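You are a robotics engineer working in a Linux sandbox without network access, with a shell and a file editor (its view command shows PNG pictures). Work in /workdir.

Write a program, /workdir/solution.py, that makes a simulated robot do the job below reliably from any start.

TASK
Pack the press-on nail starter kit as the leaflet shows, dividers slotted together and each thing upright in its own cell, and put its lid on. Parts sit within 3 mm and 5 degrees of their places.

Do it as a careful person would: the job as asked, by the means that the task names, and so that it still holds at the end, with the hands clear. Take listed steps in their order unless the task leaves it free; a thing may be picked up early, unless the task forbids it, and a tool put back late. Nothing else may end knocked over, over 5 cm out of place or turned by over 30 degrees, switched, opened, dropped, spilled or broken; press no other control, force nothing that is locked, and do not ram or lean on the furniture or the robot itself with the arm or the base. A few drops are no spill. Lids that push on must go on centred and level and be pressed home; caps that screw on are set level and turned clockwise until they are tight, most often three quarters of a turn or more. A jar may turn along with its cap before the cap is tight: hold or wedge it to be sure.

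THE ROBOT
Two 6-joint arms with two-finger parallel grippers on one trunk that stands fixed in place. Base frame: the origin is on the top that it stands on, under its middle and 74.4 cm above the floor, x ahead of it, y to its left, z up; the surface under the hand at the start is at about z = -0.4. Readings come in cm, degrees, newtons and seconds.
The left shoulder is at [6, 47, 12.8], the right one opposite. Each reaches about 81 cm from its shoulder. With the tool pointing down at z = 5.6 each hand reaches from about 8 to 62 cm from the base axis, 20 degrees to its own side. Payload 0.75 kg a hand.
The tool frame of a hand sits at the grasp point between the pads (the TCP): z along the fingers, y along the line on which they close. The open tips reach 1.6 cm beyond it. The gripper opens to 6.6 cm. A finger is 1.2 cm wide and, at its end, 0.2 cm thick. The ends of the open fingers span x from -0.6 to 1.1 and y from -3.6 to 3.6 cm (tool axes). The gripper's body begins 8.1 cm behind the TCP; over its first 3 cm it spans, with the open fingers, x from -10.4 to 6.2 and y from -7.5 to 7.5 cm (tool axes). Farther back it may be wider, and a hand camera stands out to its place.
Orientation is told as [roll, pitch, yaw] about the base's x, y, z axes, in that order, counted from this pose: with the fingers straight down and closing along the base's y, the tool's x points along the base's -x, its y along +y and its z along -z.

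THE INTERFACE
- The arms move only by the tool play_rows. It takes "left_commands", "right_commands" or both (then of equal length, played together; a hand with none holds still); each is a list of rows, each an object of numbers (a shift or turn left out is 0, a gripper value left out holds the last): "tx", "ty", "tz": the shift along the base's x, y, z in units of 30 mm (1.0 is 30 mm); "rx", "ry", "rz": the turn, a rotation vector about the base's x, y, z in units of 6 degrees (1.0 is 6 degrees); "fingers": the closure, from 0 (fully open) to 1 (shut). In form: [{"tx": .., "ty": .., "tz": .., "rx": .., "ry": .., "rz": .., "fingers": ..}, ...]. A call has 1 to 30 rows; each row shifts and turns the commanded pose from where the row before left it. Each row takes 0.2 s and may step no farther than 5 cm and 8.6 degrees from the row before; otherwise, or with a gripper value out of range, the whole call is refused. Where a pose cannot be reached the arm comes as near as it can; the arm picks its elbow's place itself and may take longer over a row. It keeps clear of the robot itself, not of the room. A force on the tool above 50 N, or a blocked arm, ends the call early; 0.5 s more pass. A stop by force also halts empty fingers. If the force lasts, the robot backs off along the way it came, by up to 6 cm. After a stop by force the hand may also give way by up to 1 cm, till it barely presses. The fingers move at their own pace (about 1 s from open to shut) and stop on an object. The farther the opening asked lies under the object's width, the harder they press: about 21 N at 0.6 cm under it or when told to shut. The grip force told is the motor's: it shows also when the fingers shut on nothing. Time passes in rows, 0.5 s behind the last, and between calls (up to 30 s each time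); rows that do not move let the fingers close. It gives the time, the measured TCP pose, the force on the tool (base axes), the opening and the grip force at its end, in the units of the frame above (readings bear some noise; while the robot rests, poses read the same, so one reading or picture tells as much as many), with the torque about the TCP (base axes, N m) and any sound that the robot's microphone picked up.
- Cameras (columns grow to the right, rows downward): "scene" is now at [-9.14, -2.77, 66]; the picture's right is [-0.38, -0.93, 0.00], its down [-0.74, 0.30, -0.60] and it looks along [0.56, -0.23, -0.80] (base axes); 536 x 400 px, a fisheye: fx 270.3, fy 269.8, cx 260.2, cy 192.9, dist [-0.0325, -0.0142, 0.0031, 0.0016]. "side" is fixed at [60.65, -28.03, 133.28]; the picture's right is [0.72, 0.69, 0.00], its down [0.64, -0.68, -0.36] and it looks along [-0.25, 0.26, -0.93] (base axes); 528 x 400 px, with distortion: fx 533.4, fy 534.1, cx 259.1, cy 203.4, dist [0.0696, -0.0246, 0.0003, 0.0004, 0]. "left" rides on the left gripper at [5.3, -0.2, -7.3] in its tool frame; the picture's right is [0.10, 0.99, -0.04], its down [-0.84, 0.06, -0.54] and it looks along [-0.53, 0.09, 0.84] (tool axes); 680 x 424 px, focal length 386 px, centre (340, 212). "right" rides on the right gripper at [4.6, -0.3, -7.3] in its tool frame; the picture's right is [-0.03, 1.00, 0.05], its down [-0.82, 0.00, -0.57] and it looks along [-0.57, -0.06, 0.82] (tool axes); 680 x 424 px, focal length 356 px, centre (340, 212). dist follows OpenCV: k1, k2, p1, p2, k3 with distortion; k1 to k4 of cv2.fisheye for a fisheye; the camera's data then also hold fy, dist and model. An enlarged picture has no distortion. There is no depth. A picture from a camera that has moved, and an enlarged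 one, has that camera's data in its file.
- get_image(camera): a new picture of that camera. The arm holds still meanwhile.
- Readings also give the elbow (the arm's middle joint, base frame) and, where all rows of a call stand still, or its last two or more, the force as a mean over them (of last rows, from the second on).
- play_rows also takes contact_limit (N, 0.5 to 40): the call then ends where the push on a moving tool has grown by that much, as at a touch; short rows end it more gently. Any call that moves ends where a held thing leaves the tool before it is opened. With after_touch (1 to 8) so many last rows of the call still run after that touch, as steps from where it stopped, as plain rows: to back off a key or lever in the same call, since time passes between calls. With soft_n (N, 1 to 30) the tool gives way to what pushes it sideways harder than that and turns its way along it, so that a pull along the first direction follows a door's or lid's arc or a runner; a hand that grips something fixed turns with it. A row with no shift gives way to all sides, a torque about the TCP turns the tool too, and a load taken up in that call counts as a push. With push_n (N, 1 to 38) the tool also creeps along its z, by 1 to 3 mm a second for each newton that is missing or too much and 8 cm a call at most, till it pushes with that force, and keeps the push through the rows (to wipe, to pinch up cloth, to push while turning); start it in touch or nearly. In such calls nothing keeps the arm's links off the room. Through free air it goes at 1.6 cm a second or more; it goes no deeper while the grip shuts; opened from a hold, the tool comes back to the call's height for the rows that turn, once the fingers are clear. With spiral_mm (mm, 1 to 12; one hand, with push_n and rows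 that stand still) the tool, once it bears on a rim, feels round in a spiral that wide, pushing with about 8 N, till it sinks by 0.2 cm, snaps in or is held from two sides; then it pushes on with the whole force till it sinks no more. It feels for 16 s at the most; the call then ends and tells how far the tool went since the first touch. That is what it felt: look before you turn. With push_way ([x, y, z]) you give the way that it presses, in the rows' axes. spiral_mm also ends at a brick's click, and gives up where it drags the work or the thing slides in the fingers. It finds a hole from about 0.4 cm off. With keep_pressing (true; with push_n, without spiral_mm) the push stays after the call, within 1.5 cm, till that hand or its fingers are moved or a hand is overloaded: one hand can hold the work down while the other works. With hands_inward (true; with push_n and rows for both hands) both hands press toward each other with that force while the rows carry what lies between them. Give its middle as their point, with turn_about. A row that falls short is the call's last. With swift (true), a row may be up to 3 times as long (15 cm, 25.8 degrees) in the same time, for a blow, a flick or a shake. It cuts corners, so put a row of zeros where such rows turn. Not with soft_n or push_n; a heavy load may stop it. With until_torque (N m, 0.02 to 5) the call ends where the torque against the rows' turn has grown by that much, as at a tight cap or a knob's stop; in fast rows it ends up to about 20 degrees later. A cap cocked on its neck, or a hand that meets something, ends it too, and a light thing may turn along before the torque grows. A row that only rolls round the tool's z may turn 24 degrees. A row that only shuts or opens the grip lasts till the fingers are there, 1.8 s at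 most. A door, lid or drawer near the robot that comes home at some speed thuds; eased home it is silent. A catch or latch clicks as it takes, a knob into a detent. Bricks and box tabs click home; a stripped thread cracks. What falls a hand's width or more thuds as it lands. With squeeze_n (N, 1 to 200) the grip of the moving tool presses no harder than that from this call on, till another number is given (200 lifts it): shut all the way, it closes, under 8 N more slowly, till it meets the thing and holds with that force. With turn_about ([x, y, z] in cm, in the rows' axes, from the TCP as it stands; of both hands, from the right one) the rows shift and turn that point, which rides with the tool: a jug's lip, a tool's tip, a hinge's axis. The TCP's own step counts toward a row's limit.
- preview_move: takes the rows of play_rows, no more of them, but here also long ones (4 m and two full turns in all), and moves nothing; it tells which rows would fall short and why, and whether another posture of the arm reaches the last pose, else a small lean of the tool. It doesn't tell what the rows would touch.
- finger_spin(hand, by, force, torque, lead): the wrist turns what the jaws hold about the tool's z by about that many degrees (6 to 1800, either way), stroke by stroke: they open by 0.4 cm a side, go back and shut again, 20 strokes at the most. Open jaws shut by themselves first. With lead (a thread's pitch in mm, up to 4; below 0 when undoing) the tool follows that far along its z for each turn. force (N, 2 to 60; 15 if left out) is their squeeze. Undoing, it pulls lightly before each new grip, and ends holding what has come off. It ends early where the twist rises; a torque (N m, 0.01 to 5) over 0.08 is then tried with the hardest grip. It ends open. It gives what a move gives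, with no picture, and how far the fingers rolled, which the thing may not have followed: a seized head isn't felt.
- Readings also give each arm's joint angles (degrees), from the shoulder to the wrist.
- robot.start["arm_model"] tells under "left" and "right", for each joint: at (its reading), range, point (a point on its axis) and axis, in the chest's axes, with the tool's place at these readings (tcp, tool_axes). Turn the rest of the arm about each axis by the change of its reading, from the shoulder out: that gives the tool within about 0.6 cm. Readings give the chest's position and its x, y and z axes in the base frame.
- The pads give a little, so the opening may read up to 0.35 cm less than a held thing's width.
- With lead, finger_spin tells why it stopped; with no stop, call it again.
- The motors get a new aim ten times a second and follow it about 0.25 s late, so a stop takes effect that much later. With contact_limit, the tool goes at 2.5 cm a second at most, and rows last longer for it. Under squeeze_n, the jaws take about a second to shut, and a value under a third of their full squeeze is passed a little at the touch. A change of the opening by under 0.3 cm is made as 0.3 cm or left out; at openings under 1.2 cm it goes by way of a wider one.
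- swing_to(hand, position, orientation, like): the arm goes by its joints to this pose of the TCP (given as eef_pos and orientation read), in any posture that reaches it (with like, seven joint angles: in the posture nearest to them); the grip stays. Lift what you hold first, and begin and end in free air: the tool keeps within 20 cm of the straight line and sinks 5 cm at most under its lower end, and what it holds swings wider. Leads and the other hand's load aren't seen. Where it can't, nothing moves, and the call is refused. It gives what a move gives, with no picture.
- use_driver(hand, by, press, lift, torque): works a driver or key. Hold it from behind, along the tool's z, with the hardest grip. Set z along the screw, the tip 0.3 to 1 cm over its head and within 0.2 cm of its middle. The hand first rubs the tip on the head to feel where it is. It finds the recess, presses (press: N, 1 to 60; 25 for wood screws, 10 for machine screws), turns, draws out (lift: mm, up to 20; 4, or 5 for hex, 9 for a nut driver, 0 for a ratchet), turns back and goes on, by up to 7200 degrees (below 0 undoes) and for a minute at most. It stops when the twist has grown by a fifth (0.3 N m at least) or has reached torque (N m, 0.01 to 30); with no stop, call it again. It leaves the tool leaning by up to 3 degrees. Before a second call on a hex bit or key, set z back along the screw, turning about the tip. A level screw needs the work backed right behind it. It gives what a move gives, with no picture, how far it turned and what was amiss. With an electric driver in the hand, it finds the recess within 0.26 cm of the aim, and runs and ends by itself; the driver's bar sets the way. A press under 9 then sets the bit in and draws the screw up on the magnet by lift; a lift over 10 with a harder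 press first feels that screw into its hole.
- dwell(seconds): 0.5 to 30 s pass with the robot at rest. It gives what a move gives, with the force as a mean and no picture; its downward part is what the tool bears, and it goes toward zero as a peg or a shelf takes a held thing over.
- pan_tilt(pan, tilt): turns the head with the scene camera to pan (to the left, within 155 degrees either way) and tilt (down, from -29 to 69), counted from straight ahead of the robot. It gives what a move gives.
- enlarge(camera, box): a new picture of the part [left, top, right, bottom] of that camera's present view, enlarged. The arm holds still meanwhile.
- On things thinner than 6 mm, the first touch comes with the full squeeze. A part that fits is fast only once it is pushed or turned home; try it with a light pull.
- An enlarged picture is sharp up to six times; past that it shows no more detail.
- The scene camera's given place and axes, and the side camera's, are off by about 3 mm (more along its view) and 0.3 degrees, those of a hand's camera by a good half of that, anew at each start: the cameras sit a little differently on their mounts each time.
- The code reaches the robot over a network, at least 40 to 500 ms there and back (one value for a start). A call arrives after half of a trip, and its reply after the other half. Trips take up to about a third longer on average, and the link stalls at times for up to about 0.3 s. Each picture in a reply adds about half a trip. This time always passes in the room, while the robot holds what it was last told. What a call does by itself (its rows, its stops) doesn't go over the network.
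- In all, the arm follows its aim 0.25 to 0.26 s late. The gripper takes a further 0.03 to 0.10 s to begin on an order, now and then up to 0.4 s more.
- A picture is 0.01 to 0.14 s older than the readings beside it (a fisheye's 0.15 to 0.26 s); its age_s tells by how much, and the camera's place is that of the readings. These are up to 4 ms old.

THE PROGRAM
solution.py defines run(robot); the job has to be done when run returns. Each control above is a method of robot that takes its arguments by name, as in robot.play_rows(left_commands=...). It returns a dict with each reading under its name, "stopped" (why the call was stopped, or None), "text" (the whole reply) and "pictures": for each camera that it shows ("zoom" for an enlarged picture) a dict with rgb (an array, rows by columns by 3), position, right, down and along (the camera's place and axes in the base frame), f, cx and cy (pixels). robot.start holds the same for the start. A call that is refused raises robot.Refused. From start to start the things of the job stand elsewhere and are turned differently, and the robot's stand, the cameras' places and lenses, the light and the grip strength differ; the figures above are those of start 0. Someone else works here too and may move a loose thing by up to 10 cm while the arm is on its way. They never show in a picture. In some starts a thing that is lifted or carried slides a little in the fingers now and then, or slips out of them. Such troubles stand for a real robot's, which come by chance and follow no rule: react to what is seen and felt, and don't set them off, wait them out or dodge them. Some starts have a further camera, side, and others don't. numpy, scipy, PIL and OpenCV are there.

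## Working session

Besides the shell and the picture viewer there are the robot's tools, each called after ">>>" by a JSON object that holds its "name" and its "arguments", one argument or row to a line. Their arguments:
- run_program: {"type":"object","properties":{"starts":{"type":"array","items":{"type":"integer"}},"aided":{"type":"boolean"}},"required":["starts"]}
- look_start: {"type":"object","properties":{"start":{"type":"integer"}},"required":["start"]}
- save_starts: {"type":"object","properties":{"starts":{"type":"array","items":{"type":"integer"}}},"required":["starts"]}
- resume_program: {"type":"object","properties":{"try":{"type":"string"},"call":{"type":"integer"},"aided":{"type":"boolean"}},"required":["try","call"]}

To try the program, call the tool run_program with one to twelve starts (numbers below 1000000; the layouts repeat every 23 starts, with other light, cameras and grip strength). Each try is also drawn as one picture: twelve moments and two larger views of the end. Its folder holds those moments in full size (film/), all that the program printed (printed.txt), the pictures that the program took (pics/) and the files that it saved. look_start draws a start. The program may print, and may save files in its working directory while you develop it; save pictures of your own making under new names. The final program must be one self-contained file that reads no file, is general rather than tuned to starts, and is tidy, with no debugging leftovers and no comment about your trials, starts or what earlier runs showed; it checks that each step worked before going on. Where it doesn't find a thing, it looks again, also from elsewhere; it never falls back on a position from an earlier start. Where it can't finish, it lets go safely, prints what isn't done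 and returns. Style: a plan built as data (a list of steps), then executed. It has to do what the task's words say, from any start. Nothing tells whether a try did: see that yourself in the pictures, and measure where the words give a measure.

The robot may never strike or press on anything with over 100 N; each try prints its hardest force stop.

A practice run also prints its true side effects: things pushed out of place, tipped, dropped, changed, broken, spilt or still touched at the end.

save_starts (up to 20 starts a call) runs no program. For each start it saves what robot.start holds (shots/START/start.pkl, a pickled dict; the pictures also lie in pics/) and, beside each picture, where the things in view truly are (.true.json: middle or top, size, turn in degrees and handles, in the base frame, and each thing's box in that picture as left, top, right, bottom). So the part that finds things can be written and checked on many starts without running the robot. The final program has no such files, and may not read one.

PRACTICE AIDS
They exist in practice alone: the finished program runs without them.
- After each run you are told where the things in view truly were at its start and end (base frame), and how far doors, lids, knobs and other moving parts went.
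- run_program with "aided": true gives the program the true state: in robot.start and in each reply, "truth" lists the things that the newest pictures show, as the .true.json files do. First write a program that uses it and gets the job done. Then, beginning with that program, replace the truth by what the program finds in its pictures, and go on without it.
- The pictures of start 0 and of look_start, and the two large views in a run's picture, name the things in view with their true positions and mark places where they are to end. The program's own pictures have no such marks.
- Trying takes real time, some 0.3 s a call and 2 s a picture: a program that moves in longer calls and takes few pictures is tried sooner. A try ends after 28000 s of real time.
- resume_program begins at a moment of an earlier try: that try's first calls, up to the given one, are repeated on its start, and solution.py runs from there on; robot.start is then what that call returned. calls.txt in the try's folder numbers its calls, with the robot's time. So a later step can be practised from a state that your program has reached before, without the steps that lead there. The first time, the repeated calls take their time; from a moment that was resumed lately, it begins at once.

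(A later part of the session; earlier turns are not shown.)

```bash
cd /workdir && sed -n 1,320p final.py
```

```text
"""Packs the press-on nail starter kit.

Every part has a shape model whose edges are fitted to the pictures of the head
and hand cameras. The same fits calibrate the arms, whose readings are off by
millimetres and degrees. Lengths are in cm, angles in radians, poses are 4x4.
"""
import contextlib
import copy
import itertools
from collections import namedtuple
from operator import itemgetter

import cv2
import numpy as np
from scipy import ndimage
from scipy.linalg import block_diag
from scipy.optimize import linear_sum_assignment
from scipy.spatial import ConvexHull
from scipy.spatial.transform import Rotation

DEG = np.pi / 180
UP = np.array([0.0, 0.0, 1.0])
FIRST = itemgetter(0)


# ---------------------------------------------------------------- geometry

def twist(d):
    """The pose given by a shift d[:3] and a rotation vector d[3:]."""
    pose = np.eye(4)
    pose[:3, :3] = cv2.Rodrigues(np.array(d[3:6], float))[0]
    pose[:3, 3] = d[:3]
    return pose


def untwist(pose):
    return np.r_[pose[:3, 3], Rotation.from_matrix(pose[:3, :3]).as_rotvec()]


def at(x=0.0, y=0.0, z=0.0, yaw=0.0):
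    return twist([x, y, z, 0, 0, yaw])


def inverse(pose):
    out = np.eye(4)
    out[:3, :3] = pose[:3, :3].T
    out[:3, 3] = -pose[:3, :3].T @ pose[:3, 3]
    return out


def apply(pose, points):
    return np.asarray(points, float) @ pose[:3, :3].T + pose[:3, 3]


def yaw_of(pose):
    return np.arctan2(pose[1, 0], pose[0, 0])


def wrap(angle, period=2 * np.pi):
    return (angle + period / 2) % period - period / 2


def norm(v):
    return np.sqrt(np.sum(np.square(v), axis=-1))


def unit(v):
    return v / np.maximum(norm(v), 1e-9)[..., None]


class Shape:
    """A union of convex solids, each given as (corner points, material)."""

    def __init__(self, solids, scale=1.0):
        self.solids = [np.array(points, float) * scale for points, _ in solids]
        self.materials = [material for _, material in solids]
        self.points = np.vstack(self.solids)
        planes, edges, first = [], [], 0
        for points in self.solids:
            hull = ConvexHull(points)
            faces, face = np.unique(hull.equations.round(4) + 0.0, axis=0, return_inverse=True)
            planes.append(faces)
            for i, simplex in enumerate(hull.simplices):
                for corner, j in enumerate(hull.neighbors[i]):
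                    if i < j and face[i] != face[j]:
                        edges.append((first + np.delete(simplex, corner), faces[face[[i, j]], :3]))
            first += len(points)
        most = max(map(len, planes))
        self.planes = np.array([np.vstack([p] + [p[:1]] * (most - len(p))) for p in planes])
        self.ends, self.normals = (np.array(column) for column in zip(*edges))
        self.low, self.high = self.points.min(0), self.points.max(0)
        self.middle = (self.low + self.high) / 2
        self.radius = norm(self.points - self.middle).max()

    def cast(self, origin, rays):
        """Distance, solid and surface normal of each ray's first hit."""
        slope = np.einsum("nk,spk->nsp", rays, self.planes[..., :3], optimize=True) + 1e-12
        reach = -(self.planes[..., :3] @ origin + self.planes[..., 3]) / slope
        entries = np.where(slope < 0, reach, -np.inf)
        enter, leave = entries.max(2), np.where(slope > 0, reach, np.inf).min(2)
        enter = np.where((enter < leave) & (enter > 0), enter, np.inf)
        rows, solid = np.arange(len(rays)), enter.argmin(1)
        return enter[rows, solid], solid, self.planes[solid, entries[rows, solid].argmax(1), :3]

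    def distance(self, points):
        """How far each point lies outside the shape, at the least."""
        beyond = np.einsum("nk,spk->nsp", points, self.planes[..., :3], optimize=True)
        return (beyond + self.planes[..., 3]).max(2).min(1)


class Body:
    """A frame, with or without a shape, that may ride on a parent."""

    # How much brighter than usual its upright faces are.
    lit = 0.0

    def __init__(self, pose, shape=None, parent=None, name=""):
        self.pose, self.shape, self.parent, self.name = pose, shape, parent, name

    def world(self):
        return self.parent.world() @ self.pose if self.parent else self.pose

    def place(self, world):
        self.pose = inverse(self.parent.world()) @ world if self.parent else world

    def attach(self, parent):
        world, self.parent = self.world(), parent
        self.place(world)

    def rides_on(self, other):
        return self is other or (self.parent is not None and self.parent.rides_on(other))

    def middle(self):
        return apply(self.world(), self.shape.middle)

    def points(self):
        return apply(self.world(), self.shape.points)

    def foot(self):
        return self.points()[:, 2].min()

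    def seen_from(self, eye):
        """The shape that shows to an eye at this point of the body's frame."""
        return self.shape


def clearance(points, obstacles, enough):
    """The least distance from these points to the obstacles, up to what is enough."""
    for body in obstacles:
        near = points[norm(points - body.middle()) < body.shape.radius + enough]
        if len(near):
            enough = min(enough, body.shape.distance(apply(inverse(body.world()), near)).min())
    return enough


# ---------------------------------------------------------------- the kit

# The kit's sizes are nominal; all are multiplied by one scale that is measured on the box.
COLOURS = {
    "pink": (224, 163, 178), "rib": (205, 185, 177), "cream": (228, 225, 214), "plum": (130, 80, 112),
    "rose": (238, 195, 207), "ribbon": (155, 84, 122), "red": (200, 62, 66), "yellow": (222, 190, 62),
    "orange": (232, 122, 66), "green": (70, 136, 76), "black": (54, 52, 51), "blue": (66, 98, 178),
    "teal": (58, 154, 154), "purple": (122, 70, 152), "paper": (235, 235, 230), "print": (178, 135, 140),
    "card": (230, 224, 209), "wine": (125, 78, 104), "coral": (215, 72, 76), "azure": (72, 108, 196),
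    "finger": (40, 38, 38),
}
FLOOR, RIM, PITCH, TRAY = 0.4, 6.6, 4.6, 0.6
SIDES = (1, -1)


def block(x, y, z, material=None):
    return list(itertools.product(x, y, z)), material


def walls(x, y, inner_x, inner_y, z, material):
    return ([block((-x, x), (s * inner_y, s * y), z, material) for s in SIDES]
            + [block((s * inner_x, s * x), (-inner_y, inner_y), z, material) for s in SIDES])


def prism(outline, y, material):
    return [(x, side, z) for x, z in outline for side in y], material


def turned(outline, material):
    return [(r * np.cos(a), r * np.sin(a), z) for r, z in outline for a in np.arange(20) * np.pi / 10], material


def box_solids():
    solids = walls(9.5, 4.9, 9.1, 4.5, (0, 6.58), "pink") + [block((-9.1, 9.1), (-4.5, 4.5), (0, FLOOR), "pink")]
    rib = [(0.185, FLOOR), (0.585, FLOOR), (0.585, 3.58), (0.37, 3.58), (0.185, 3.0)]
    for s, t in itertools.product(SIDES, SIDES):
        solids += [prism([(k * PITCH + s * a, z) for a, z in rib], (t * 4.1, t * 4.5), "rib") for k in (-1, 0, 1)]
        solids.append(([(t * x, s * a, z) for a, z in rib for x in (8.7, 9.1)], "rib"))
    return solids


def long_divider_solids():
    def flank(slot, s):
        return [(slot + s * 0.19, 1.55), (slot + s * 0.19, 2.86), (slot + s * 0.32, 3.18)]
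    outlines = [flank(0, s) + flank(s * PITCH, -s) for s in SIDES]
    outlines += [flank(s * PITCH, s) + [(s * 9.02, 1.55), (s * 9.02, 3.18)] for s in SIDES]
    outlines.append(itertools.product((-9.02, 9.02), (0, 1.55)))
    return [prism(outline, (-0.125, 0.125), "wine") for outline in outlines]


def short_divider_solids():
    return ([block((-4.42, 4.42), (-0.125, 0.125), (1.62, 3.17), "card")]
            + [block((s * 0.19, s * 4.42), (-0.125, 0.125), (0, 1.62), "card") for s in SIDES])


def tier_solids():
    return (walls(9.5, 4.9, 9.1, 4.5, (0.45, 3.05), "cream") + walls(9.1, 4.5, 8.4, 2.76, (0.8, 1.44), "plum")
            + [block((-9.0, 9.0), (-4.4, 4.4), (0, 0.8), "cream"),
               block((-0.7, 0.7), (-4.5, 4.5), (0.8, 3.05), "plum")])


def lid_solids():
    wing = [(0.78, 0.6), (3.1, 1.41), (3.5, 1.1)]
    return (walls(9.9, 5.3, 9.56, 4.96, (0, 1.7), "rose")
            + [block((-9.9, 9.9), (-5.3, 5.3), (1.7, 2.1), "rose"),
               block((-9.9, 9.9), (-0.9, 0.9), (2.1, 2.12), "ribbon"),
               block((-0.9, 0.9), (-5.3, 5.3), (2.1, 2.12), "ribbon"),
               block((-0.78, 0.78), (-0.91, 0.91), (2.1, 3.82), "ribbon")]
            + [([(s * x, t * y, z) for x, y in wing for t in SIDES for z in (2.1, 3.2)], "ribbon") for s in SIDES])


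def on_leaflet(spots, lift=0.0):
    """Points on the leaning leaflet, from places on its sheet of 1000 by 750."""
    flat = [((u - 500) * 0.0406, -lift, (750 - v) * 0.0387) for u, v in spots]
    return apply(twist([0, 0, 0, -29.5 * DEG, 0, 0]), flat)


def leaflet_solids():
    sheet = list(itertools.product((0, 1000), (0, 750)))
    box = np.array([(68, 133), (238, 174), (234, 215), (214, 286), (44, 246), (44, 208)])
    drawings = [box + panel for panel in ((0, 0), (240, 0), (480, 0), (720, 0), (0, 219))]
    drawings += [[(177, 535), (372, 578), (368, 630), (342, 724), (152, 678), (147, 634)],
                 list(itertools.product((588, 893), (553, 725)))]
    return ([(np.vstack([on_leaflet(sheet), on_leaflet(sheet, -0.1)]), "paper")]
            + [(np.vstack([on_leaflet(d), on_leaflet(d, 0.01)]), "print") for d in drawings])


# spot: a frame between the pads, with y across them and z toward the wrist; depth: how far the tips reach past it.
Grip = namedtuple("Grip", "spot width depth", defaults=[0.6])
EDGE_GRIP = Grip(twist([2.4, 0, 1.585, 90 * DEG, 0, 0]), 3.17, 0.22)
# turns: how often the part looks the same in a full turn; 0 if it is round. Spare grips are for when it has tumbled.
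Kind = namedtuple("Kind", "solids turns grips spare_grips", defaults=[[]])


def bottle(colour, body, cap):
    solids = [turned([(body, 0), (body, 2.67), (0.75, 3.27)], colour), turned([(cap, 3.27), (cap, 5.44)], colour)]
    return Kind(solids, 0, [Grip(at(z=4.7), 2 * cap)], [Grip(at(z=z), 2 * body) for z in (0.7, 1.8)])


def case(colour):
    solids = walls(3.7, 2.6, 3.2, 2.1, (0, 1.87), colour)
    solids += [block((-3.2, 3.2), (-2.1, 2.1), *layer) for layer in (((0, 0.3), colour), ((0.3, 1.46), "cream"))]
    nail = [(0.57, 1), (1, 0.72), (0.98, -0.12), (0.62, -0.66), (0.08, -1)]
    for (x, size), y in itertools.product(zip(np.arange(-2, 3) * 1.25, (0.98, 0.82, 0.86, 0.82, 0.7)), (-1.14, 0.99)):
        outline = [(x + s * u * 0.65 * size, y + v * size) for u, v in nail for s in SIDES]
        solids.append(([(*spot, z) for spot in outline for z in (1.46, 1.52)], colour))
    return Kind(solids, 1, [Grip(at(z=1.6), 5.2)], [Grip(at(2.2 * side, 0, 0.6), 5.2) for side in SIDES])


SHORT_DIVIDER = Kind(short_divider_solids(), 2,
                     [Grip(at(x, 0, 2.3), 0.24) for x in (-2.2, -1.6, 1.6, 2.2)], [EDGE_GRIP])
KINDS = {
    "leaflet": Kind(leaflet_solids(), 1, []),
    "box": Kind(box_solids(), 2, []),
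    "lid": Kind(lid_solids(), 2, [Grip(at(z=3.1), 1.82)], [Grip(at(0, 5.13, 0.6), 0.35)]),
    "upper tier": Kind(tier_solids(), 2, [Grip(at(z=2.2, yaw=90 * DEG), 1.4)]),
    "red case": case("coral"),
    "blue case": case("azure"),
    "long divider": Kind(long_divider_solids(), 2, [Grip(at(x, 0, 2), 0.24) for x in (-3, -1.6, 1.6, 3)], [EDGE_GRIP]),
    "buffer block": Kind([block((-1.38, 1.38), (-1.38, 1.38), (0, 5.43), "orange")], 4,
                         [Grip(at(z=4.5), 2.8)], [Grip(at(z=z), 2.8) for z in (1.2, 2.7)]),
    "glue": bottle("red", 1.45, 0.68),
    "oil": bottle("yellow", 1.52, 0.78),
    "lotion": bottle("green", 1.65, 0.87),
    "base coat": bottle("black", 1.54, 0.72),
    "top coat": bottle("blue", 1.54, 0.72),
    "remover": bottle("teal", 1.64, 0.77),
    "glitter": bottle("purple", 1.42, 0.88),
    "short divider 1": SHORT_DIVIDER,
    "short divider 2": SHORT_DIVIDER,
    "short divider 3": SHORT_DIVIDER,
}


class Part(Body):
    """A thing of the kit. Its origin is in the middle of its foot, x along its length."""

    def __init__(self, name, scale):
        super().__init__(np.eye(4), name=name)
        self.kind = KINDS[name]
        self.resize(scale)

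    def resize(self, scale):
        self.scale = scale
        self.shape = self.top = Shape(self.kind.solids, scale)
        if not self.kind.turns:
            upper = [(np.maximum(points, (-9, -9, 2.6)), colour) for points, colour in self.kind.solids]
            self.top = Shape(upper, scale)

    def tilt(self):
        return np.arccos(np.clip(self.world()[2, 2], -1, 1))

    def tumbled(self):
        return self.tilt() > 4 * DEG

    def has_yaw(self):
        return bool(self.kind.turns) or self.tumbled()

    def seen_from(self, eye):
        """From above, a bottle shows only its shoulder and cap: its side mirrors what is around it."""
        return self.top if unit(eye)[2] > np.cos(27 * DEG) else self.shape


# ---------------------------------------------------------------- edge fitting
```

```bash
cd /workdir && sed -n '/^475 STEP/,$p' runs/029_start147/trace.txt | cut -c1-170; echo; sed -n '/^1[0-9][0-9] STEP short divider 2/,/^21[0-9] /p' runs/029_start142/trace.txt | cut -c1-250 | head -14
```

```text
475 STEP upper tier
475 pick right 0.00 tilt 0 (26 -27 yaw -6 bend 120) (29 -3 yaw -16 bend 60)
478  look  upp 81/84 p66  col[68, 64]
483   grip 1.22
486  look  upp 75/84 
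489  look [0 -2 0|0 0 0] box -/66 p46 upp 74/86 rel[3 1 19|0 0 0]
495  look  box -/55 p55 upp 71/77 rel[-1 -1 2|0 1 0]
498  look  box -/57 p41 upp 75/86 rel[0 -1 12|0 0 0]
505  look  box[-1 2 0|0 0 1] -/39 p49 upp 74/77 rel[0 -1 3|0 0 -1]
508  look  box[0 -2 0|0 0 -1] -/60 p45 upp 75/84 rel[-1 1 9|0 1 1]
512  look  box -/42 p46 upp 74/76 rel[-1 0 3|0 0 0]
515  look  box -/51 p39 upp 74/81 rel[1 -1 9|0 0 0]
519  look  box -/47 p49 upp 75/72 rel[-3 -1 4|0 1 0]
522  look  box -/59 p42 upp 75/83 rel[-1 0 12|0 0 0]
530  look  box -/41 p43 upp 75/75 rel[1 -1 3|0 0 0]
533  look  box -/58 p43 upp 75/87 rel[1 0 10|0 -1 0]
537  look  box -/63 p59 upp 75/79 rel[-1 -1 2|0 1 0]
540  look  box -/63 p46 upp 74/86 rel[0 0 13|0 0 0]
540 TROUBLE the upper tier does not go in
551 DIV 68(136) 66(62) 74(55) 85(44)
551 STOCK missing [] moved [('upper tier', [25.8, -45.1, 26.6], 1.0)] upp[417 86 201|0 1 16]p0
551 STEP upper tier
554  look  box -/69 p48 upp 76/85 rel[2 1 18|0 0 0]
559  look  box -/72 p56 upp 75/85 rel[1 -2 1|0 0 0]
560   letgo
565  look  box -/71 p59 upp 85/84 rel[0 -1 0|0 0 0] col[69, 48]
574 DIV 40(0) 40(0) 40(0) 40(0)
574 STOCK missing [] moved [] upp[1 -1 0|0 0 0]p0
574 STEP red case
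574 pick left 0.71 tilt 0 (13 7 yaw 77 bend 93) (30 2 yaw 74 bend 55)
578  look  red 75/80 p58  col[52, 54]
585   grip 4.80
588  look  red 68/77 
591  look  box -/74 p58 upp 71/82 red 69/69 rel[-4 1 36|0 0 0]
595  look  box -/74 p59 upp 77/82 red 64/50 rel[-2 1 14|0 0 0]
602  look  box -/72 p63 upp 81/83 red 63/85 rel[1 1 0|0 0 0]
603   letgo
608  look  box -/69 p62 upp 68/84 red[1 1 0|0 1 0] 73/84 rel[1 1 0|0 1 0] col[57, 43]
608 STEP blue case
608 pick right 0.78 tilt 0 (12 -2 yaw 73 bend 80) (28 -6 yaw 73 bend 72)
613  look  blu 77/83  col[52, 74]
620   grip 4.80
623  look  blu 71/78 
626  look  box -/69 p63 upp 84/85 blu 68/45 rel[2 0 36|0 0 0]
630  look  box -/70 p61 upp 84/84 blu 67/64 rel[3 0 15|0 0 0]
637  look  box -/69 p56 upp 76/78 blu 70/70 rel[-2 0 -1|0 1 0]
638   letgo
643  look  box -/63 p59 upp 68/82 blu 79/61 rel[-1 1 0|0 0 0] col[57, 37]
652 DIV 40(0) 40(0) 40(0) 40(0)
652 STOCK missing [] moved [] red[1 1 0|0 1 0]p0 blu[-1 1 0|0 0 0]p0
652 STEP lid
652 pick right 1.11 tilt 0 (13 -25 yaw -96 bend 130) (29 -2 yaw 73 bend 55)
656 TROUBLE the hand camera does not show the lid
656  look  lid 5/78 p69 
668 DIV 40(0) 40(0) 40(0) 40(0)
670 SEEK lid [15.5, -23.4, 1.8] head 77 hand 73 clarity 80 col 87 share 54 lit 0.0
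670 STOCK missing [] moved [('lid', [15.5, -23.4, 1.8], 1.0)] lid[239 -71 -64|0 0 11]p77
670 STEP lid
670 pick right 0.60 tilt 0 (16 -24 yaw -96 bend 126) (29 -2 yaw 73 bend 55)
674  look  lid 83/77 p70  col[53, 87]
681   grip 1.78
684  look  lid 70/70 
688  look  box -/74 p51 upp -/57 lid 77/70 rel[1 -1 32|0 0 0]
694  look  box -/73 p61 upp -/77 lid[-1 0 0|0 3 0] 79/79 rel[1 0 8|0 -2 0]
695   letgo
700  look  box -/75 p64 upp 92/- lid 80/75 rel[-1 0 -1|0 0 0] col[60, 80]
709 DIV 40(0) 40(0) 40(0) 40(0)
709 STOCK missing [] moved [] lid[-1 0 -1|0 0 0]p0

167 STEP short divider 2
167 pick left 9.40 tilt 0 (32 11 yaw -76 bend 82) (22 2 yaw 60 bend 71)
171  look  sho 91/67 p58  col[78, 83]
177   grip 0.12
180  look  sho 56/86 
184  look  sho 66/57 
188  look  sho 60/45 
189   letgo
194 TROUBLE the short divider 2 is not where it was
194  look  sho  p17 
206 DIV 54(163) 75(54)
208 SEEK sho [20.9, -0.1, 1.0] head 34 hand 32 clarity 75 col 48 share 100 lit 0.2
208 STOCK missing [] moved [] sho[0 0 0|0 0 0]p0 sho[-176 118 -4|0 0 59]p34
208 STEP short divider 2
```

```bash
cd /workdir && cat src/35_survey.py src/37_hunt.py
```

```text
# ---------------------------------------------------------------- finding things

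# The least presence at which a part counts as found, and that at which one view is enough.
PRESENT, SURE = 0.17, 0.27
# The plates and turrets of the arms, and the foot and post of the head camera.
STANDS = Shape([block((-18, 17), (s * 35.5, s * 58), (-0.5, 0.5)) for s in SIDES]
               + [block((-2, 14), (s * 39, s * 55), (0, 16)) for s in SIDES]
               + [block((-5, 5), (-5, 5), (-0.5, 2)), prism([(-3, 0), (3, 0), (-5, 50), (-10, 50)], (-3, 3), None)])


class Head:
    """The head camera. It stays still, so all its pictures share one frame and one colour balance."""

    def __init__(self, robot, pan, tilt):
        self.robot = robot
        robot.pan_tilt(pan=pan, tilt=tilt)
        self.lens = robot.get_image(camera="scene")["pictures"]["scene"]
        self.reference = None

    def enlarged(self, points):
        lens = self.lens
        local = (np.asarray(points) - lens["position"]) @ np.array([lens["right"], lens["down"], lens["along"]]).T
        matrix = np.array([[lens["f"], 0, lens["cx"]], [0, lens["fy"], lens["cy"]], [0, 0, 1]])
        pixels = cv2.fisheye.distortPoints((local[:, :2] / local[:, 2:])[None], matrix, np.array(lens["dist"]))[0]
        size = np.array(lens["rgb"].shape[1::-1])
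        half = np.clip(np.ptp(pixels, axis=0).max() / 2 + 4, 32, size.min() / 2)
        middle = np.clip((pixels.min(0) + pixels.max(0)) / 2, half, size - half)
        box = [int(edge) for edge in np.r_[middle - half, middle + half]]
        return self.robot.enlarge(camera="scene", box=box)["pictures"]["zoom"]

    def zoom(self, points):
        """A view that shows these points as large as it can."""
        return self.balanced(View(self.enlarged(points)))

    def balanced(self, view):
        """The view, with the exposure and colour balance of the last panorama."""
        pixels = square_grid(250, 10) + view.size / 2
        there = self.reference.project(view.on_plane(pixels, 0))
        known = lookup(self.reference.clear, there) > 0.99
        if known.any():
            view.rgb *= np.median((lookup(self.reference.rgb, there) / (lookup(view.rgb, pixels) + 0.1))[known], 0)
        return view

    def panorama(self):
        """One sharp view of the whole work area, balanced so that the leaflet's paper is white."""
        tiles = [block((2, 72), (-46, 46), (0, 26))[0]]
        tiles += [block(x, y, (0, 4))[0] for x in ((6, 37), (35, 76)) for y in ((-44, -15), (-16, 15), (14, 44))]
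        view = stitch([self.enlarged(tile) for tile in tiles])
        (left, top), (right, bottom) = np.maximum(view.project([(58, 20, 26), (48, -25, 6)]), 0).astype(int)
        rgb = view.rgb[top:bottom, left:right].reshape(-1, 3)
        view.rgb *= COLOURS["paper"] / np.median(rgb[rgb.sum(1) >= np.percentile(rgb.sum(1), 70)], 0)
        self.reference = copy.deepcopy(view)
        for solid in STANDS.solids:
            view.hide(solid, 2)
        return view


def stitch(pictures, f=800):
    """Joins enlarged pictures into one; the first must cover the others."""
    canvas = {**pictures[0], "f": f, "cx": 0.5, "cy": 0.5}
    corners = View(canvas).project([(2, -47, 0), (2, 47, 0), (72, 0, 28)])
    origin, size = corners.min(0), np.ptp(corners, axis=0).astype(int)
    layers = []
    for picture in pictures:
        ratio, rgb = f / picture["f"], picture["rgb"].astype(np.float32)
        warp = np.c_[np.eye(2) * ratio, -origin - ratio * (np.array([picture["cx"], picture["cy"]]) - 0.5)]
        layers.append((cv2.warpAffine(rgb, warp, size, borderMode=cv2.BORDER_REPLICATE),
                       cv2.warpAffine(np.ones(rgb.shape[:2]), warp, size) > 0.99))
    whole = layers[0][0].copy()
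    for rgb, covered in layers[1:]:
        whole[covered] = rgb[covered] * np.median((layers[0][0][covered] + 1) / (rgb[covered] + 1), 0)
    return View({**canvas, "rgb": whole, "cx": 0.5 - origin[0], "cy": 0.5 - origin[1]})


def likeness(seen, wanted):
    """0 to 1: how alike two tones are. Hue counts most, then saturation, then brightness."""
    saturation, hue = norm(wanted[..., 1:]), unit(wanted[..., 1:])
    miss = seen - wanted
    paler = (miss[..., 1:] * hue).sum(-1) / (0.05 + 0.28 * saturation)
    off_hue = (miss[..., 1] * hue[..., 1] - miss[..., 2] * hue[..., 0]) / (0.05 + 0.12 * saturation)
    return np.exp(-0.5 * ((miss[..., 0] / 0.35) ** 2 + paler ** 2 + off_hue ** 2))


def map_pixels(view, z, cell=MAP_CELL):
    """Where the cells of a level map at height z are in a view. Rows run along y, columns along x."""
    x, y = (np.arange(low, low + size, cell) for low, size in zip(MAP_CORNER, MAP_SIZE))
    return view.project(np.stack(np.meshgrid(x, y, [z]), -1)[:, :, 0])


def uncovered(view, bodies, margin=1):
    """The view's clear pixels that none of the bodies covers."""
    other = copy.copy(view)
    other.clear = view.clear.copy()
    for body in bodies:
        other.hide(body.points(), margin)
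    return other.clear


def map_ground(scene, view):
    """Notes the tone of the table and trays, as the background of the things on them."""
    pixels = np.clip(map_pixels(view, scene.table), 0, view.size - 1)
    rgb = np.clip(lookup(view.rgb, pixels), 0, 255).astype(np.uint8)
    covered = lookup(uncovered(view, scene.bodies, 4), pixels) < 0.99
    scene.ground = tone(cv2.medianBlur(cv2.inpaint(rgb, covered.astype(np.uint8), 3, cv2.INPAINT_NS), 13))


def shown_pixels(scene, view, body):
    """Sample pixels where a view should show a body with its load, their expected tones, and the share not hidden."""
    corners = view.project(np.vstack([other.points() for other in scene.load(body)]))
    pixels = corners.min(0) + (square_grid(0.5, 0.03) + 0.5) * np.ptp(corners, axis=0)
    own, tones = scene.render(view, pixels, scene.load(body))
    shown = (own < scene.render(view, pixels, scene.others(body))[0]) & (lookup(view.clear, pixels) > 0.99)
    return pixels[shown], tones[shown], shown.sum() / max(np.isfinite(own).sum(), 1)


def learn_tones(scene, view, body):
    """Notes how the body's materials look in today's light."""
    pixels, expected, _ = shown_pixels(scene, view, body)
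    pose = body.world()
    _, solid, normal = body.shape.cast(apply(inverse(pose), view.world()[:3, 3]), view.rays(pixels) @ pose[:3, :3])
    seen, materials = tone(lookup(view.rgb, pixels)), np.array(body.shape.materials)[solid]
    for material, face in itertools.product(set(materials), (0, 1)):
        chosen = (materials == material) & ((normal @ pose[2, :3] < 0.5) == face)
        if chosen.sum() >= 12:
            scene.tones[material][face] += 0.7 * np.median((seen - expected)[chosen], 0)


def presence(scene, view, body):
    """0 to 1: how well a head view shows the body where it is thought to be, in outline and colour."""
    pixels, tones, _ = shown_pixels(scene, view, body)
    edges = scene.all_edges(view, body, 3)
    if len(pixels) < 5 or len(edges.local) < 10:
        return 0.0
    weight, normal = support(view, edges), placed(view, edges)[2]
    both_ways = np.linalg.det(normal.T * weight @ normal) / np.linalg.det(normal.T @ normal + np.eye(2))
    return np.sqrt(abs(both_ways) * likeness(tone(lookup(view.rgb, pixels)), tones).mean())


def ground_level(scene, view, body):
    """The height of what a body stands on: the table, or a tray, which is paler."""
    points = body.points()[:, :2].astype(np.float32)
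    middle, size, angle = cv2.minAreaRect(points)
    corners = cv2.boxPoints((middle, np.add(size, 1.2), angle))
    ring = np.linspace(corners, np.roll(corners, 1, 0), 15).reshape(-1, 2)
    pixels = view.project(np.c_[ring, np.full(len(ring), scene.table + TRAY / 2)])
    pixels = pixels[lookup(uncovered(view, scene.bodies + [body]), pixels) > 0.99]
    wood = np.median(scene.ground[44:164, 10:26].reshape(-1, 3), 0)[1:]
    on_tray = len(pixels) and np.mean(tone(lookup(view.rgb, pixels))[:, 1:] @ wood < 0.65 * wood @ wood) > 0.35
    return scene.table + TRAY * body.scale * bool(on_tray)


def patch_score(chart, cell, half, yaw):
    """How much a rectangle of these half sizes stands out at each place of a map."""
    grid = square_grid(norm(half) + 2.5, cell)
    side = round(len(grid) ** 0.5)
    ahead, aside = (np.abs(grid @ at(yaw=yaw)[:2, :2]) - half).T.reshape(2, side, side)
    inside = (ahead <= 0) & (aside <= 0)
    around = ((ahead > 0) & (ahead < 2.5) & (aside <= 0)) | ((ahead <= 0) & (aside > 0.2) & (aside < 0.5))
    return cv2.filter2D(chart, -1, (inside - 0.6 * around) / inside.sum(), borderType=cv2.BORDER_CONSTANT)


def pattern_score(scene, view, chart, cell, z, part, pose):
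    """How much each place of a map of tones at height z looks like the part does in this pose."""
    part.pose = pose
    grid = square_grid(1.3 * part.shape.radius, cell) + pose[:2, 3]
    side = round(len(grid) ** 0.5)
    depth, wanted = scene.render(view, view.project(np.c_[grid, np.full(len(grid), z)]), scene.load(part))
    weight = (np.isfinite(depth) / np.isfinite(depth).sum()).reshape(side, side)
    wanted_mean = weight.ravel() @ wanted
    wanted = cv2.GaussianBlur((wanted - wanted_mean).reshape(side, side, 3) * (weight > 0)[..., None], (0, 0), 0.7)
    wanted -= np.tensordot(weight, wanted)
    mean = cv2.filter2D(chart, -1, weight)
    variance = cv2.filter2D(norm(chart) ** 2, -1, weight) - norm(mean) ** 2
    shared = sum(cv2.filter2D(chart[..., k], -1, weight * wanted[..., k]) for k in range(3))
    return 2 * shared / (variance + np.sum(weight * norm(wanted) ** 2)) * likeness(mean, wanted_mean) ** 0.15


def nearness(places, near):
    return np.interp(norm(places - near), (16, 26, 50), (1, 0.5, 0.3)) if near is not None else 1


def guesses(scene, view, part, yaws, near=None):
    """Likely poses of a standing part, best first: by its pattern, colour or thin bright top."""
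    size, faint = part.shape.high - part.shape.low, part.kind is SHORT_DIVIDER and part.lit > -0.5
    half, tones = np.maximum(size[:2] / 2, 0.14 if faint else 0.5), tone(view.rgb)
    free = uncovered(view, scene.others(part))
    if len(set(part.shape.materials) - {"rib"}) > 1:
        cell, z = part.shape.radius / 18, scene.table + 0.7 * size[2]
        pixels = map_pixels(view, z, cell)
        chart = lookup(cv2.GaussianBlur(tones, (0, 0), 6 * cell), pixels)
        poses = [at(40, 0, scene.table, yaw) for yaw in yaws]
        scores = (pattern_score(scene, view, chart, cell, z, part, pose) * lookup(free, pixels) for pose in poses)
    else:
        top, side = scene.tones[part.shape.materials[0]]
        marks = likeness(tones, np.average([top, side + (part.lit, 0, 0)], 0, (size[1], size[2] / 2)))
        cell, foot = min(half[1], 0.25), scene.table + TRAY
        chart = np.mean([lookup(marks * free, map_pixels(view, foot + share * size[2], cell))
                         for share in (0.25, 0.5, 0.75)], 0, np.float32)
        if faint:
            ridge = cv2.morphologyEx(np.log(view.rgb.min(2) + 12), cv2.MORPH_TOPHAT, np.ones((7, 7)))
            chart *= np.minimum(lookup(ridge * free, map_pixels(view, foot + size[2], cell)) / 0.12, 1)
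        scores = (patch_score(chart, cell, half, yaw) for yaw in yaws)
    best = best_yaw = 0
    for yaw, score in zip(yaws, scores):
        best, best_yaw = np.maximum(best, score), np.where(score > best, yaw, best_yaw)
    best *= nearness(MAP_CORNER + cell * np.dstack(np.indices(best.shape)[::-1]), near)
    for _ in range(10):
        row, column = np.unravel_index(best.argmax(), best.shape)
        yaw = float(best_yaw[row, column])
        yield at(*(MAP_CORNER + cell * np.array([column, row])), scene.table + TRAY / 2, yaw)
        cv2.ellipse(best, ((float(column), float(row)), 2.4 * half / cell, yaw / DEG), 0, -1)


def fit_level(scene, view, part, shift, height, yaw, reaches=(8, 5, 3, 2)):
    """Fits a part that stays level, with its load, to one view."""
    free = {part: spread(part, shift, height, 0, yaw)}
    fit(scene, [(view, body) for body in scene.bulk(part)], free, reaches)


def settle(scene, view, part, reach, turns):
    """Brings a part from a rough place to where its edges agree best with a head view."""
    start, middle = part.world(), part.middle()
    pixels_per_cm = view.f / norm(middle - view.world()[:3, 3])
    pitch = max(reach * pixels_per_cm / 8, 1)
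    slope_map, shifts = slopes(view, 0.6 * pitch), square_grid(reach * pixels_per_cm, pitch)
    best = (0, start)
    for yaw in turns:
        part.place(at(*middle, yaw) @ at(*-middle) @ start)
        edges = scene.all_edges(view, part, 3 + part.shape.radius)
        if len(edges.local) > 5:
            _, pixels, normal = placed(view, edges)
            scores = edge_scores(slope_map, pixels + shifts[:, None], normal, edges.step)
            if scores.max() > best[0]:
                there = view.on_plane(view.project(middle) + shifts[scores.argmax()], middle[2])
                best = (scores.max(), at(*there - middle) @ part.world())
    part.place(best[1])
    fit_level(scene, view, part, 2, 0.04 * part.shape.radius, 0.2, np.linspace(2 * pitch + 1, 2, 4))


def set_height(view, part, level):
    """Slides a part along the line of sight until it rests at this level."""
    eye = view.world()[:3, 3]
    ratio = (eye[2] - level) / (eye[2] - part.foot())
    part.pose = at(*(ratio - 1) * (np.r_[part.middle()[:2], part.foot()] - eye)) @ part.pose


def set_down(scene, view, part):
    """Puts a part that a head view shows on the table or tray under it."""
    set_height(view, part, scene.table if part.name == "box" else ground_level(scene, view, part))
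    fit_level(scene, view, part, 1, 0, 0.1, (3, 2))


def find(scene, view, part, refuted=()):
    """Looks for a standing part all over a head view. Leaves it at the best place and returns its presence.

    A thin part is easily mistaken for a rim, so places in full sight and near its last one are preferred.
    """
    thin, turns = part.shape.high[1] < 0.5, part.kind.turns
    step, reach = (3 if thin else 10) * DEG, (0.3 if thin else 1.2) + 0.1 * part.shape.radius
    yaws = np.arange(-np.pi, 2 * np.pi / turns - np.pi, step) if turns else [0]
    trials = step * np.arange(-5, 5, 0.5) if turns == 4 else step * np.arange(-1.5, 2, 0.5)
    best, near = (0.0, 0.0, part.pose, 0.0), part.middle()[:2] if thin else None
    for part.lit in (0.0, 0.2, -0.3, -0.65) if thin else (0.0,):
        for guess in guesses(scene, view, part, yaws, near):
            for shift in (0, -1.6, 1.6) if turns == 2 else (0,):
                part.pose = guess @ at(shift * reach)
                settle(scene, view, part, reach, trials if turns else [0])
                rank = shown = presence(scene, view, part) * (clearance(part.middle()[None], refuted, 1.0) == 1.0)
                if thin:
                    rank *= nearness(part.middle()[:2], near) * shown_pixels(scene, view, part)[2]
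                best = max(best, (rank, shown, part.pose, part.lit), key=FIRST)
            if best[0] > 0.5:
                break
        if best[0] > 0.45:
            break
    _, shown, part.pose, part.lit = best
    return shown


def find_leaflet(scene, view, leaflet):
    leaflet.pose = next(guesses(scene, view, leaflet, np.arange(-135, -44, 5) * DEG))
    settle(scene, view, leaflet, 6, np.arange(-10, 11, 2.5) * DEG)
    fit(scene, [(view, leaflet)], {leaflet: spread(leaflet, 4, 3, 0.5 * DEG, 0.1)}, (12, 8, 6, 4, 3, 2))
    return support(view, scene.edges(view, leaflet), 2.5).mean()


def size_up(scene, view, part):
    """Gives a part the size at which, looking the same, it stands on the table."""
    fit_level(scene, view, part, 3, 3, 0.1, (5, 3, 2, 2))
    eye = view.world()[:3, 3]
    ratio = (eye[2] - scene.table) / (eye[2] - part.pose[2, 3])
    part.pose = at(*(ratio - 1) * (part.pose[:3, 3] - eye)) @ part.pose
    part.resize(part.scale * ratio)


class Sightings:
    """What several views tell about a part that may lie anywhere, in any pose."""

    STRIDE = 3
    # The change of tone of a thing inside the box.
    BOXED = np.array([-0.35, 0.12, 0.08])

    def __init__(self, scene, part, panorama, earlier):
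        self.scene, self.part, self.charts = scene, part, {}
        self.random = np.random.default_rng(0)
        faces = np.vstack([scene.tones[material] for material in sorted(set(part.shape.materials))])
        self.tones = faces if len(faces) > 2 else np.vstack([faces, faces + self.BOXED])
        seen = tone(panorama.rgb)
        unchanged = np.clip(1.5 - norm(seen - tone(earlier.rgb)) / 0.07, 0, 1) * earlier.clear
        self.commonness = [min(0.08 + 10 * likeness(seen[::9, ::9], face).mean(), 0.5) for face in self.tones]
        self.add(panorama, unchanged)

    def add(self, view, unchanged=None):
        """Charts where a view shows the part's colours, unless known things or an earlier view explain them."""
        for solid in STANDS.solids:
            view.hide(solid, 8)
        pixels = np.stack(np.meshgrid(*[np.arange(0.0, size, self.STRIDE) for size in view.size]), -1)
        depth, expected = self.scene.render(view, pixels.reshape(-1, 2), self.scene.bodies)
        seen = tone(lookup(view.rgb, pixels))
        explained = np.max([likeness(seen, np.roll(expected.reshape(seen.shape), shift, (0, 1)))
                            for shift in square_grid(2, 2)], 0)
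        own = np.stack([likeness(seen, face) for face in self.tones], -1)
        marks = np.max(own / (own + 3 * explained[..., None] + self.commonness), -1)
        marks -= 0.15 * explained + 0.25 * np.exp(-10 * own.max(-1))
        if unchanged is not None:
            marks -= (marks + 0.5) * lookup(unchanged, pixels)
        marks *= lookup(uncovered(view, [body for body in self.scene.bodies if body.name == "leaflet"]), pixels)
        self.charts[view] = np.dstack([marks, np.minimum(depth, 200).reshape(marks.shape)]).astype(np.float32)

    def likeliest(self, near, tried):
        """The place where the views best agree on the part, rather near one point and away from those tried."""
        spans = zip([*MAP_CORNER, self.scene.table + 0.5], [*MAP_SIZE, 12])
        points = np.stack(np.meshgrid(*[np.arange(low, low + size, 0.7) for low, size in spans]), -1)
        votes = 0
        for view, chart in self.charts.items():
            marks, depth = np.moveaxis(lookup(chart, view.project(points) / self.STRIDE), -1, 0)
            votes += marks * (norm(points - view.world()[:3, 3]) < depth)
        blur = self.part.shape.radius / 3
        scores = ndimage.gaussian_filter(np.maximum(votes, 0) ** 3, (blur, blur, 1)) / (20 + norm(points - near))
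        for place in tried:
            scores[norm(points - place) < 2] = 0
        return points.reshape(-1, 3)[scores.argmax()]

    def outlines(self, place, groups=8, members=48):
        """Poses near a place in which the part best covers its colours, by several random searches."""
        shape, random, count = self.part.shape, self.random, groups * members
        samples = random.uniform(shape.low, shape.high, (6000, 3))
        samples = 0.95 * (samples[np.abs(shape.distance(samples) + 0.15) < 0.15][:220] - shape.middle)
        windows = []
        for view, chart in self.charts.items():
            cell = shape.radius / 7 * view.f / norm(place - view.world()[:3, 3])
            pixels = view.project(place) + cell * (square_grid(16, 1)[:, None] + square_grid(0.35, 0.33))
            marks, depth = lookup(chart, pixels / self.STRIDE).T
            windows += [(view, cell, marks.mean(0), np.median(depth, 0))] * bool(marks.any())

        def cover(turns, places):
            points = samples @ turns.transpose(0, 2, 1) + places[:, None]
            total = 20 * np.minimum(points[..., 2].min(1) - self.scene.table, 0)
            for view, cell, marks, depth in windows:
                cells = np.clip((view.project(points) - view.project(place)) / cell + 16.5, 0, 32).astype(int) @ [1, 33]
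                shown = norm(points - view.world()[:3, 3]) < depth[cells] + 0.2
                covered = np.zeros((count, len(marks)), np.float32)
                covered[np.nonzero(shown)[0], cells[shown]] = 1
                total += covered @ marks
            return total

        turns, places = Rotation.random(count, random).as_matrix(), np.tile(place, (count, 1))
        scores = cover(turns, places)
        for turn, size in enumerate(np.geomspace(1, 0.1, 50)):
            new_turns = Rotation.from_rotvec(random.normal(0, 0.3 * size, places.shape)).as_matrix() @ turns
            new_places = places + random.normal(0, 0.2 * shape.radius * size, places.shape)
            new_scores = cover(new_turns, new_places)
            better = new_scores > scores
            turns[better], places[better], scores[better] = new_turns[better], new_places[better], new_scores[better]
            if turn >= 12 and turn % 3 == 0:
                ranks = np.argsort(-scores.reshape(groups, members)) + members * np.arange(groups)[:, None]
                kept = np.repeat(ranks[:, :members // 2], 2)
                turns, places, scores = turns[kept], places[kept], scores[kept]
        return [at(*places[k]) @ block_diag(turns[k], 1) @ at(*-shape.middle)
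                for k in members * np.argsort(-scores[::members])]

    def merit(self):
        """The part's presence in the views that show it best, less if other things explain what they show."""
        marks = [lookup(chart, shown_pixels(self.scene, view, self.part)[0] / self.STRIDE)[:, 0]
                 for view, chart in self.charts.items()]
        shown = np.mean(sorted(presence(self.scene, view, self.part) for view in self.charts)[-3:])
        return shown * np.clip(np.mean(np.hstack([0, *marks])) / 0.2, 0, 1)

    def pin_down(self, place, guessed):
        """Leaves the part in its best pose near a place or below a guessed pose, and returns its merit there."""
        scene, part, middle = self.scene, self.part, at(*self.part.shape.middle)
        poses = self.outlines(place)
        flips = [middle @ twist([0, 0, 0, *np.pi * axis]) @ inverse(middle) for axis in np.eye(3)]
        poses += [pose @ flip for pose in poses[:2] for flip in flips]
        poses += [at(*(poses[0] @ middle)[:2, 3], scene.table + FLOOR, yaw_of(poses[0]))]
        poses += [at(z=-fall) @ pose for pose in guessed for fall in np.arange(0, pose[2, 3] - scene.table + 1, 1.0)]
        found = []
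        for part.pose in poses:
            for reaches in ((12, 8), (6, 4, 3, 2)):
                fit(scene, [(view, part) for view in self.charts], {part: spread(part, 0.4, 0.4, 0.15, 0.15)}, reaches)
            merit, detail = self.merit(), sum(support(view, scene.edges(view, part)).sum() for view in self.charts)
            found.append((merit * detail ** 0.35 * (1 + 0.05 * part.pose[2, 2]), merit, part.pose))
        _, merit, part.pose = max(found, key=FIRST)
        if part.name == "buffer block" and part.pose[2, 2] < 0:
            part.pose = part.pose @ flips[0]
        if not part.tumbled() or not part.kind.turns:
            x, y = part.pose[:2, 0 if part.kind.turns else 2]
            lean = twist([0, 0, 0, 0, part.tilt() * part.tumbled(), 0])
            part.pose = at(*part.middle(), np.arctan2(y, x)) @ lean @ inverse(middle)
        return merit
```

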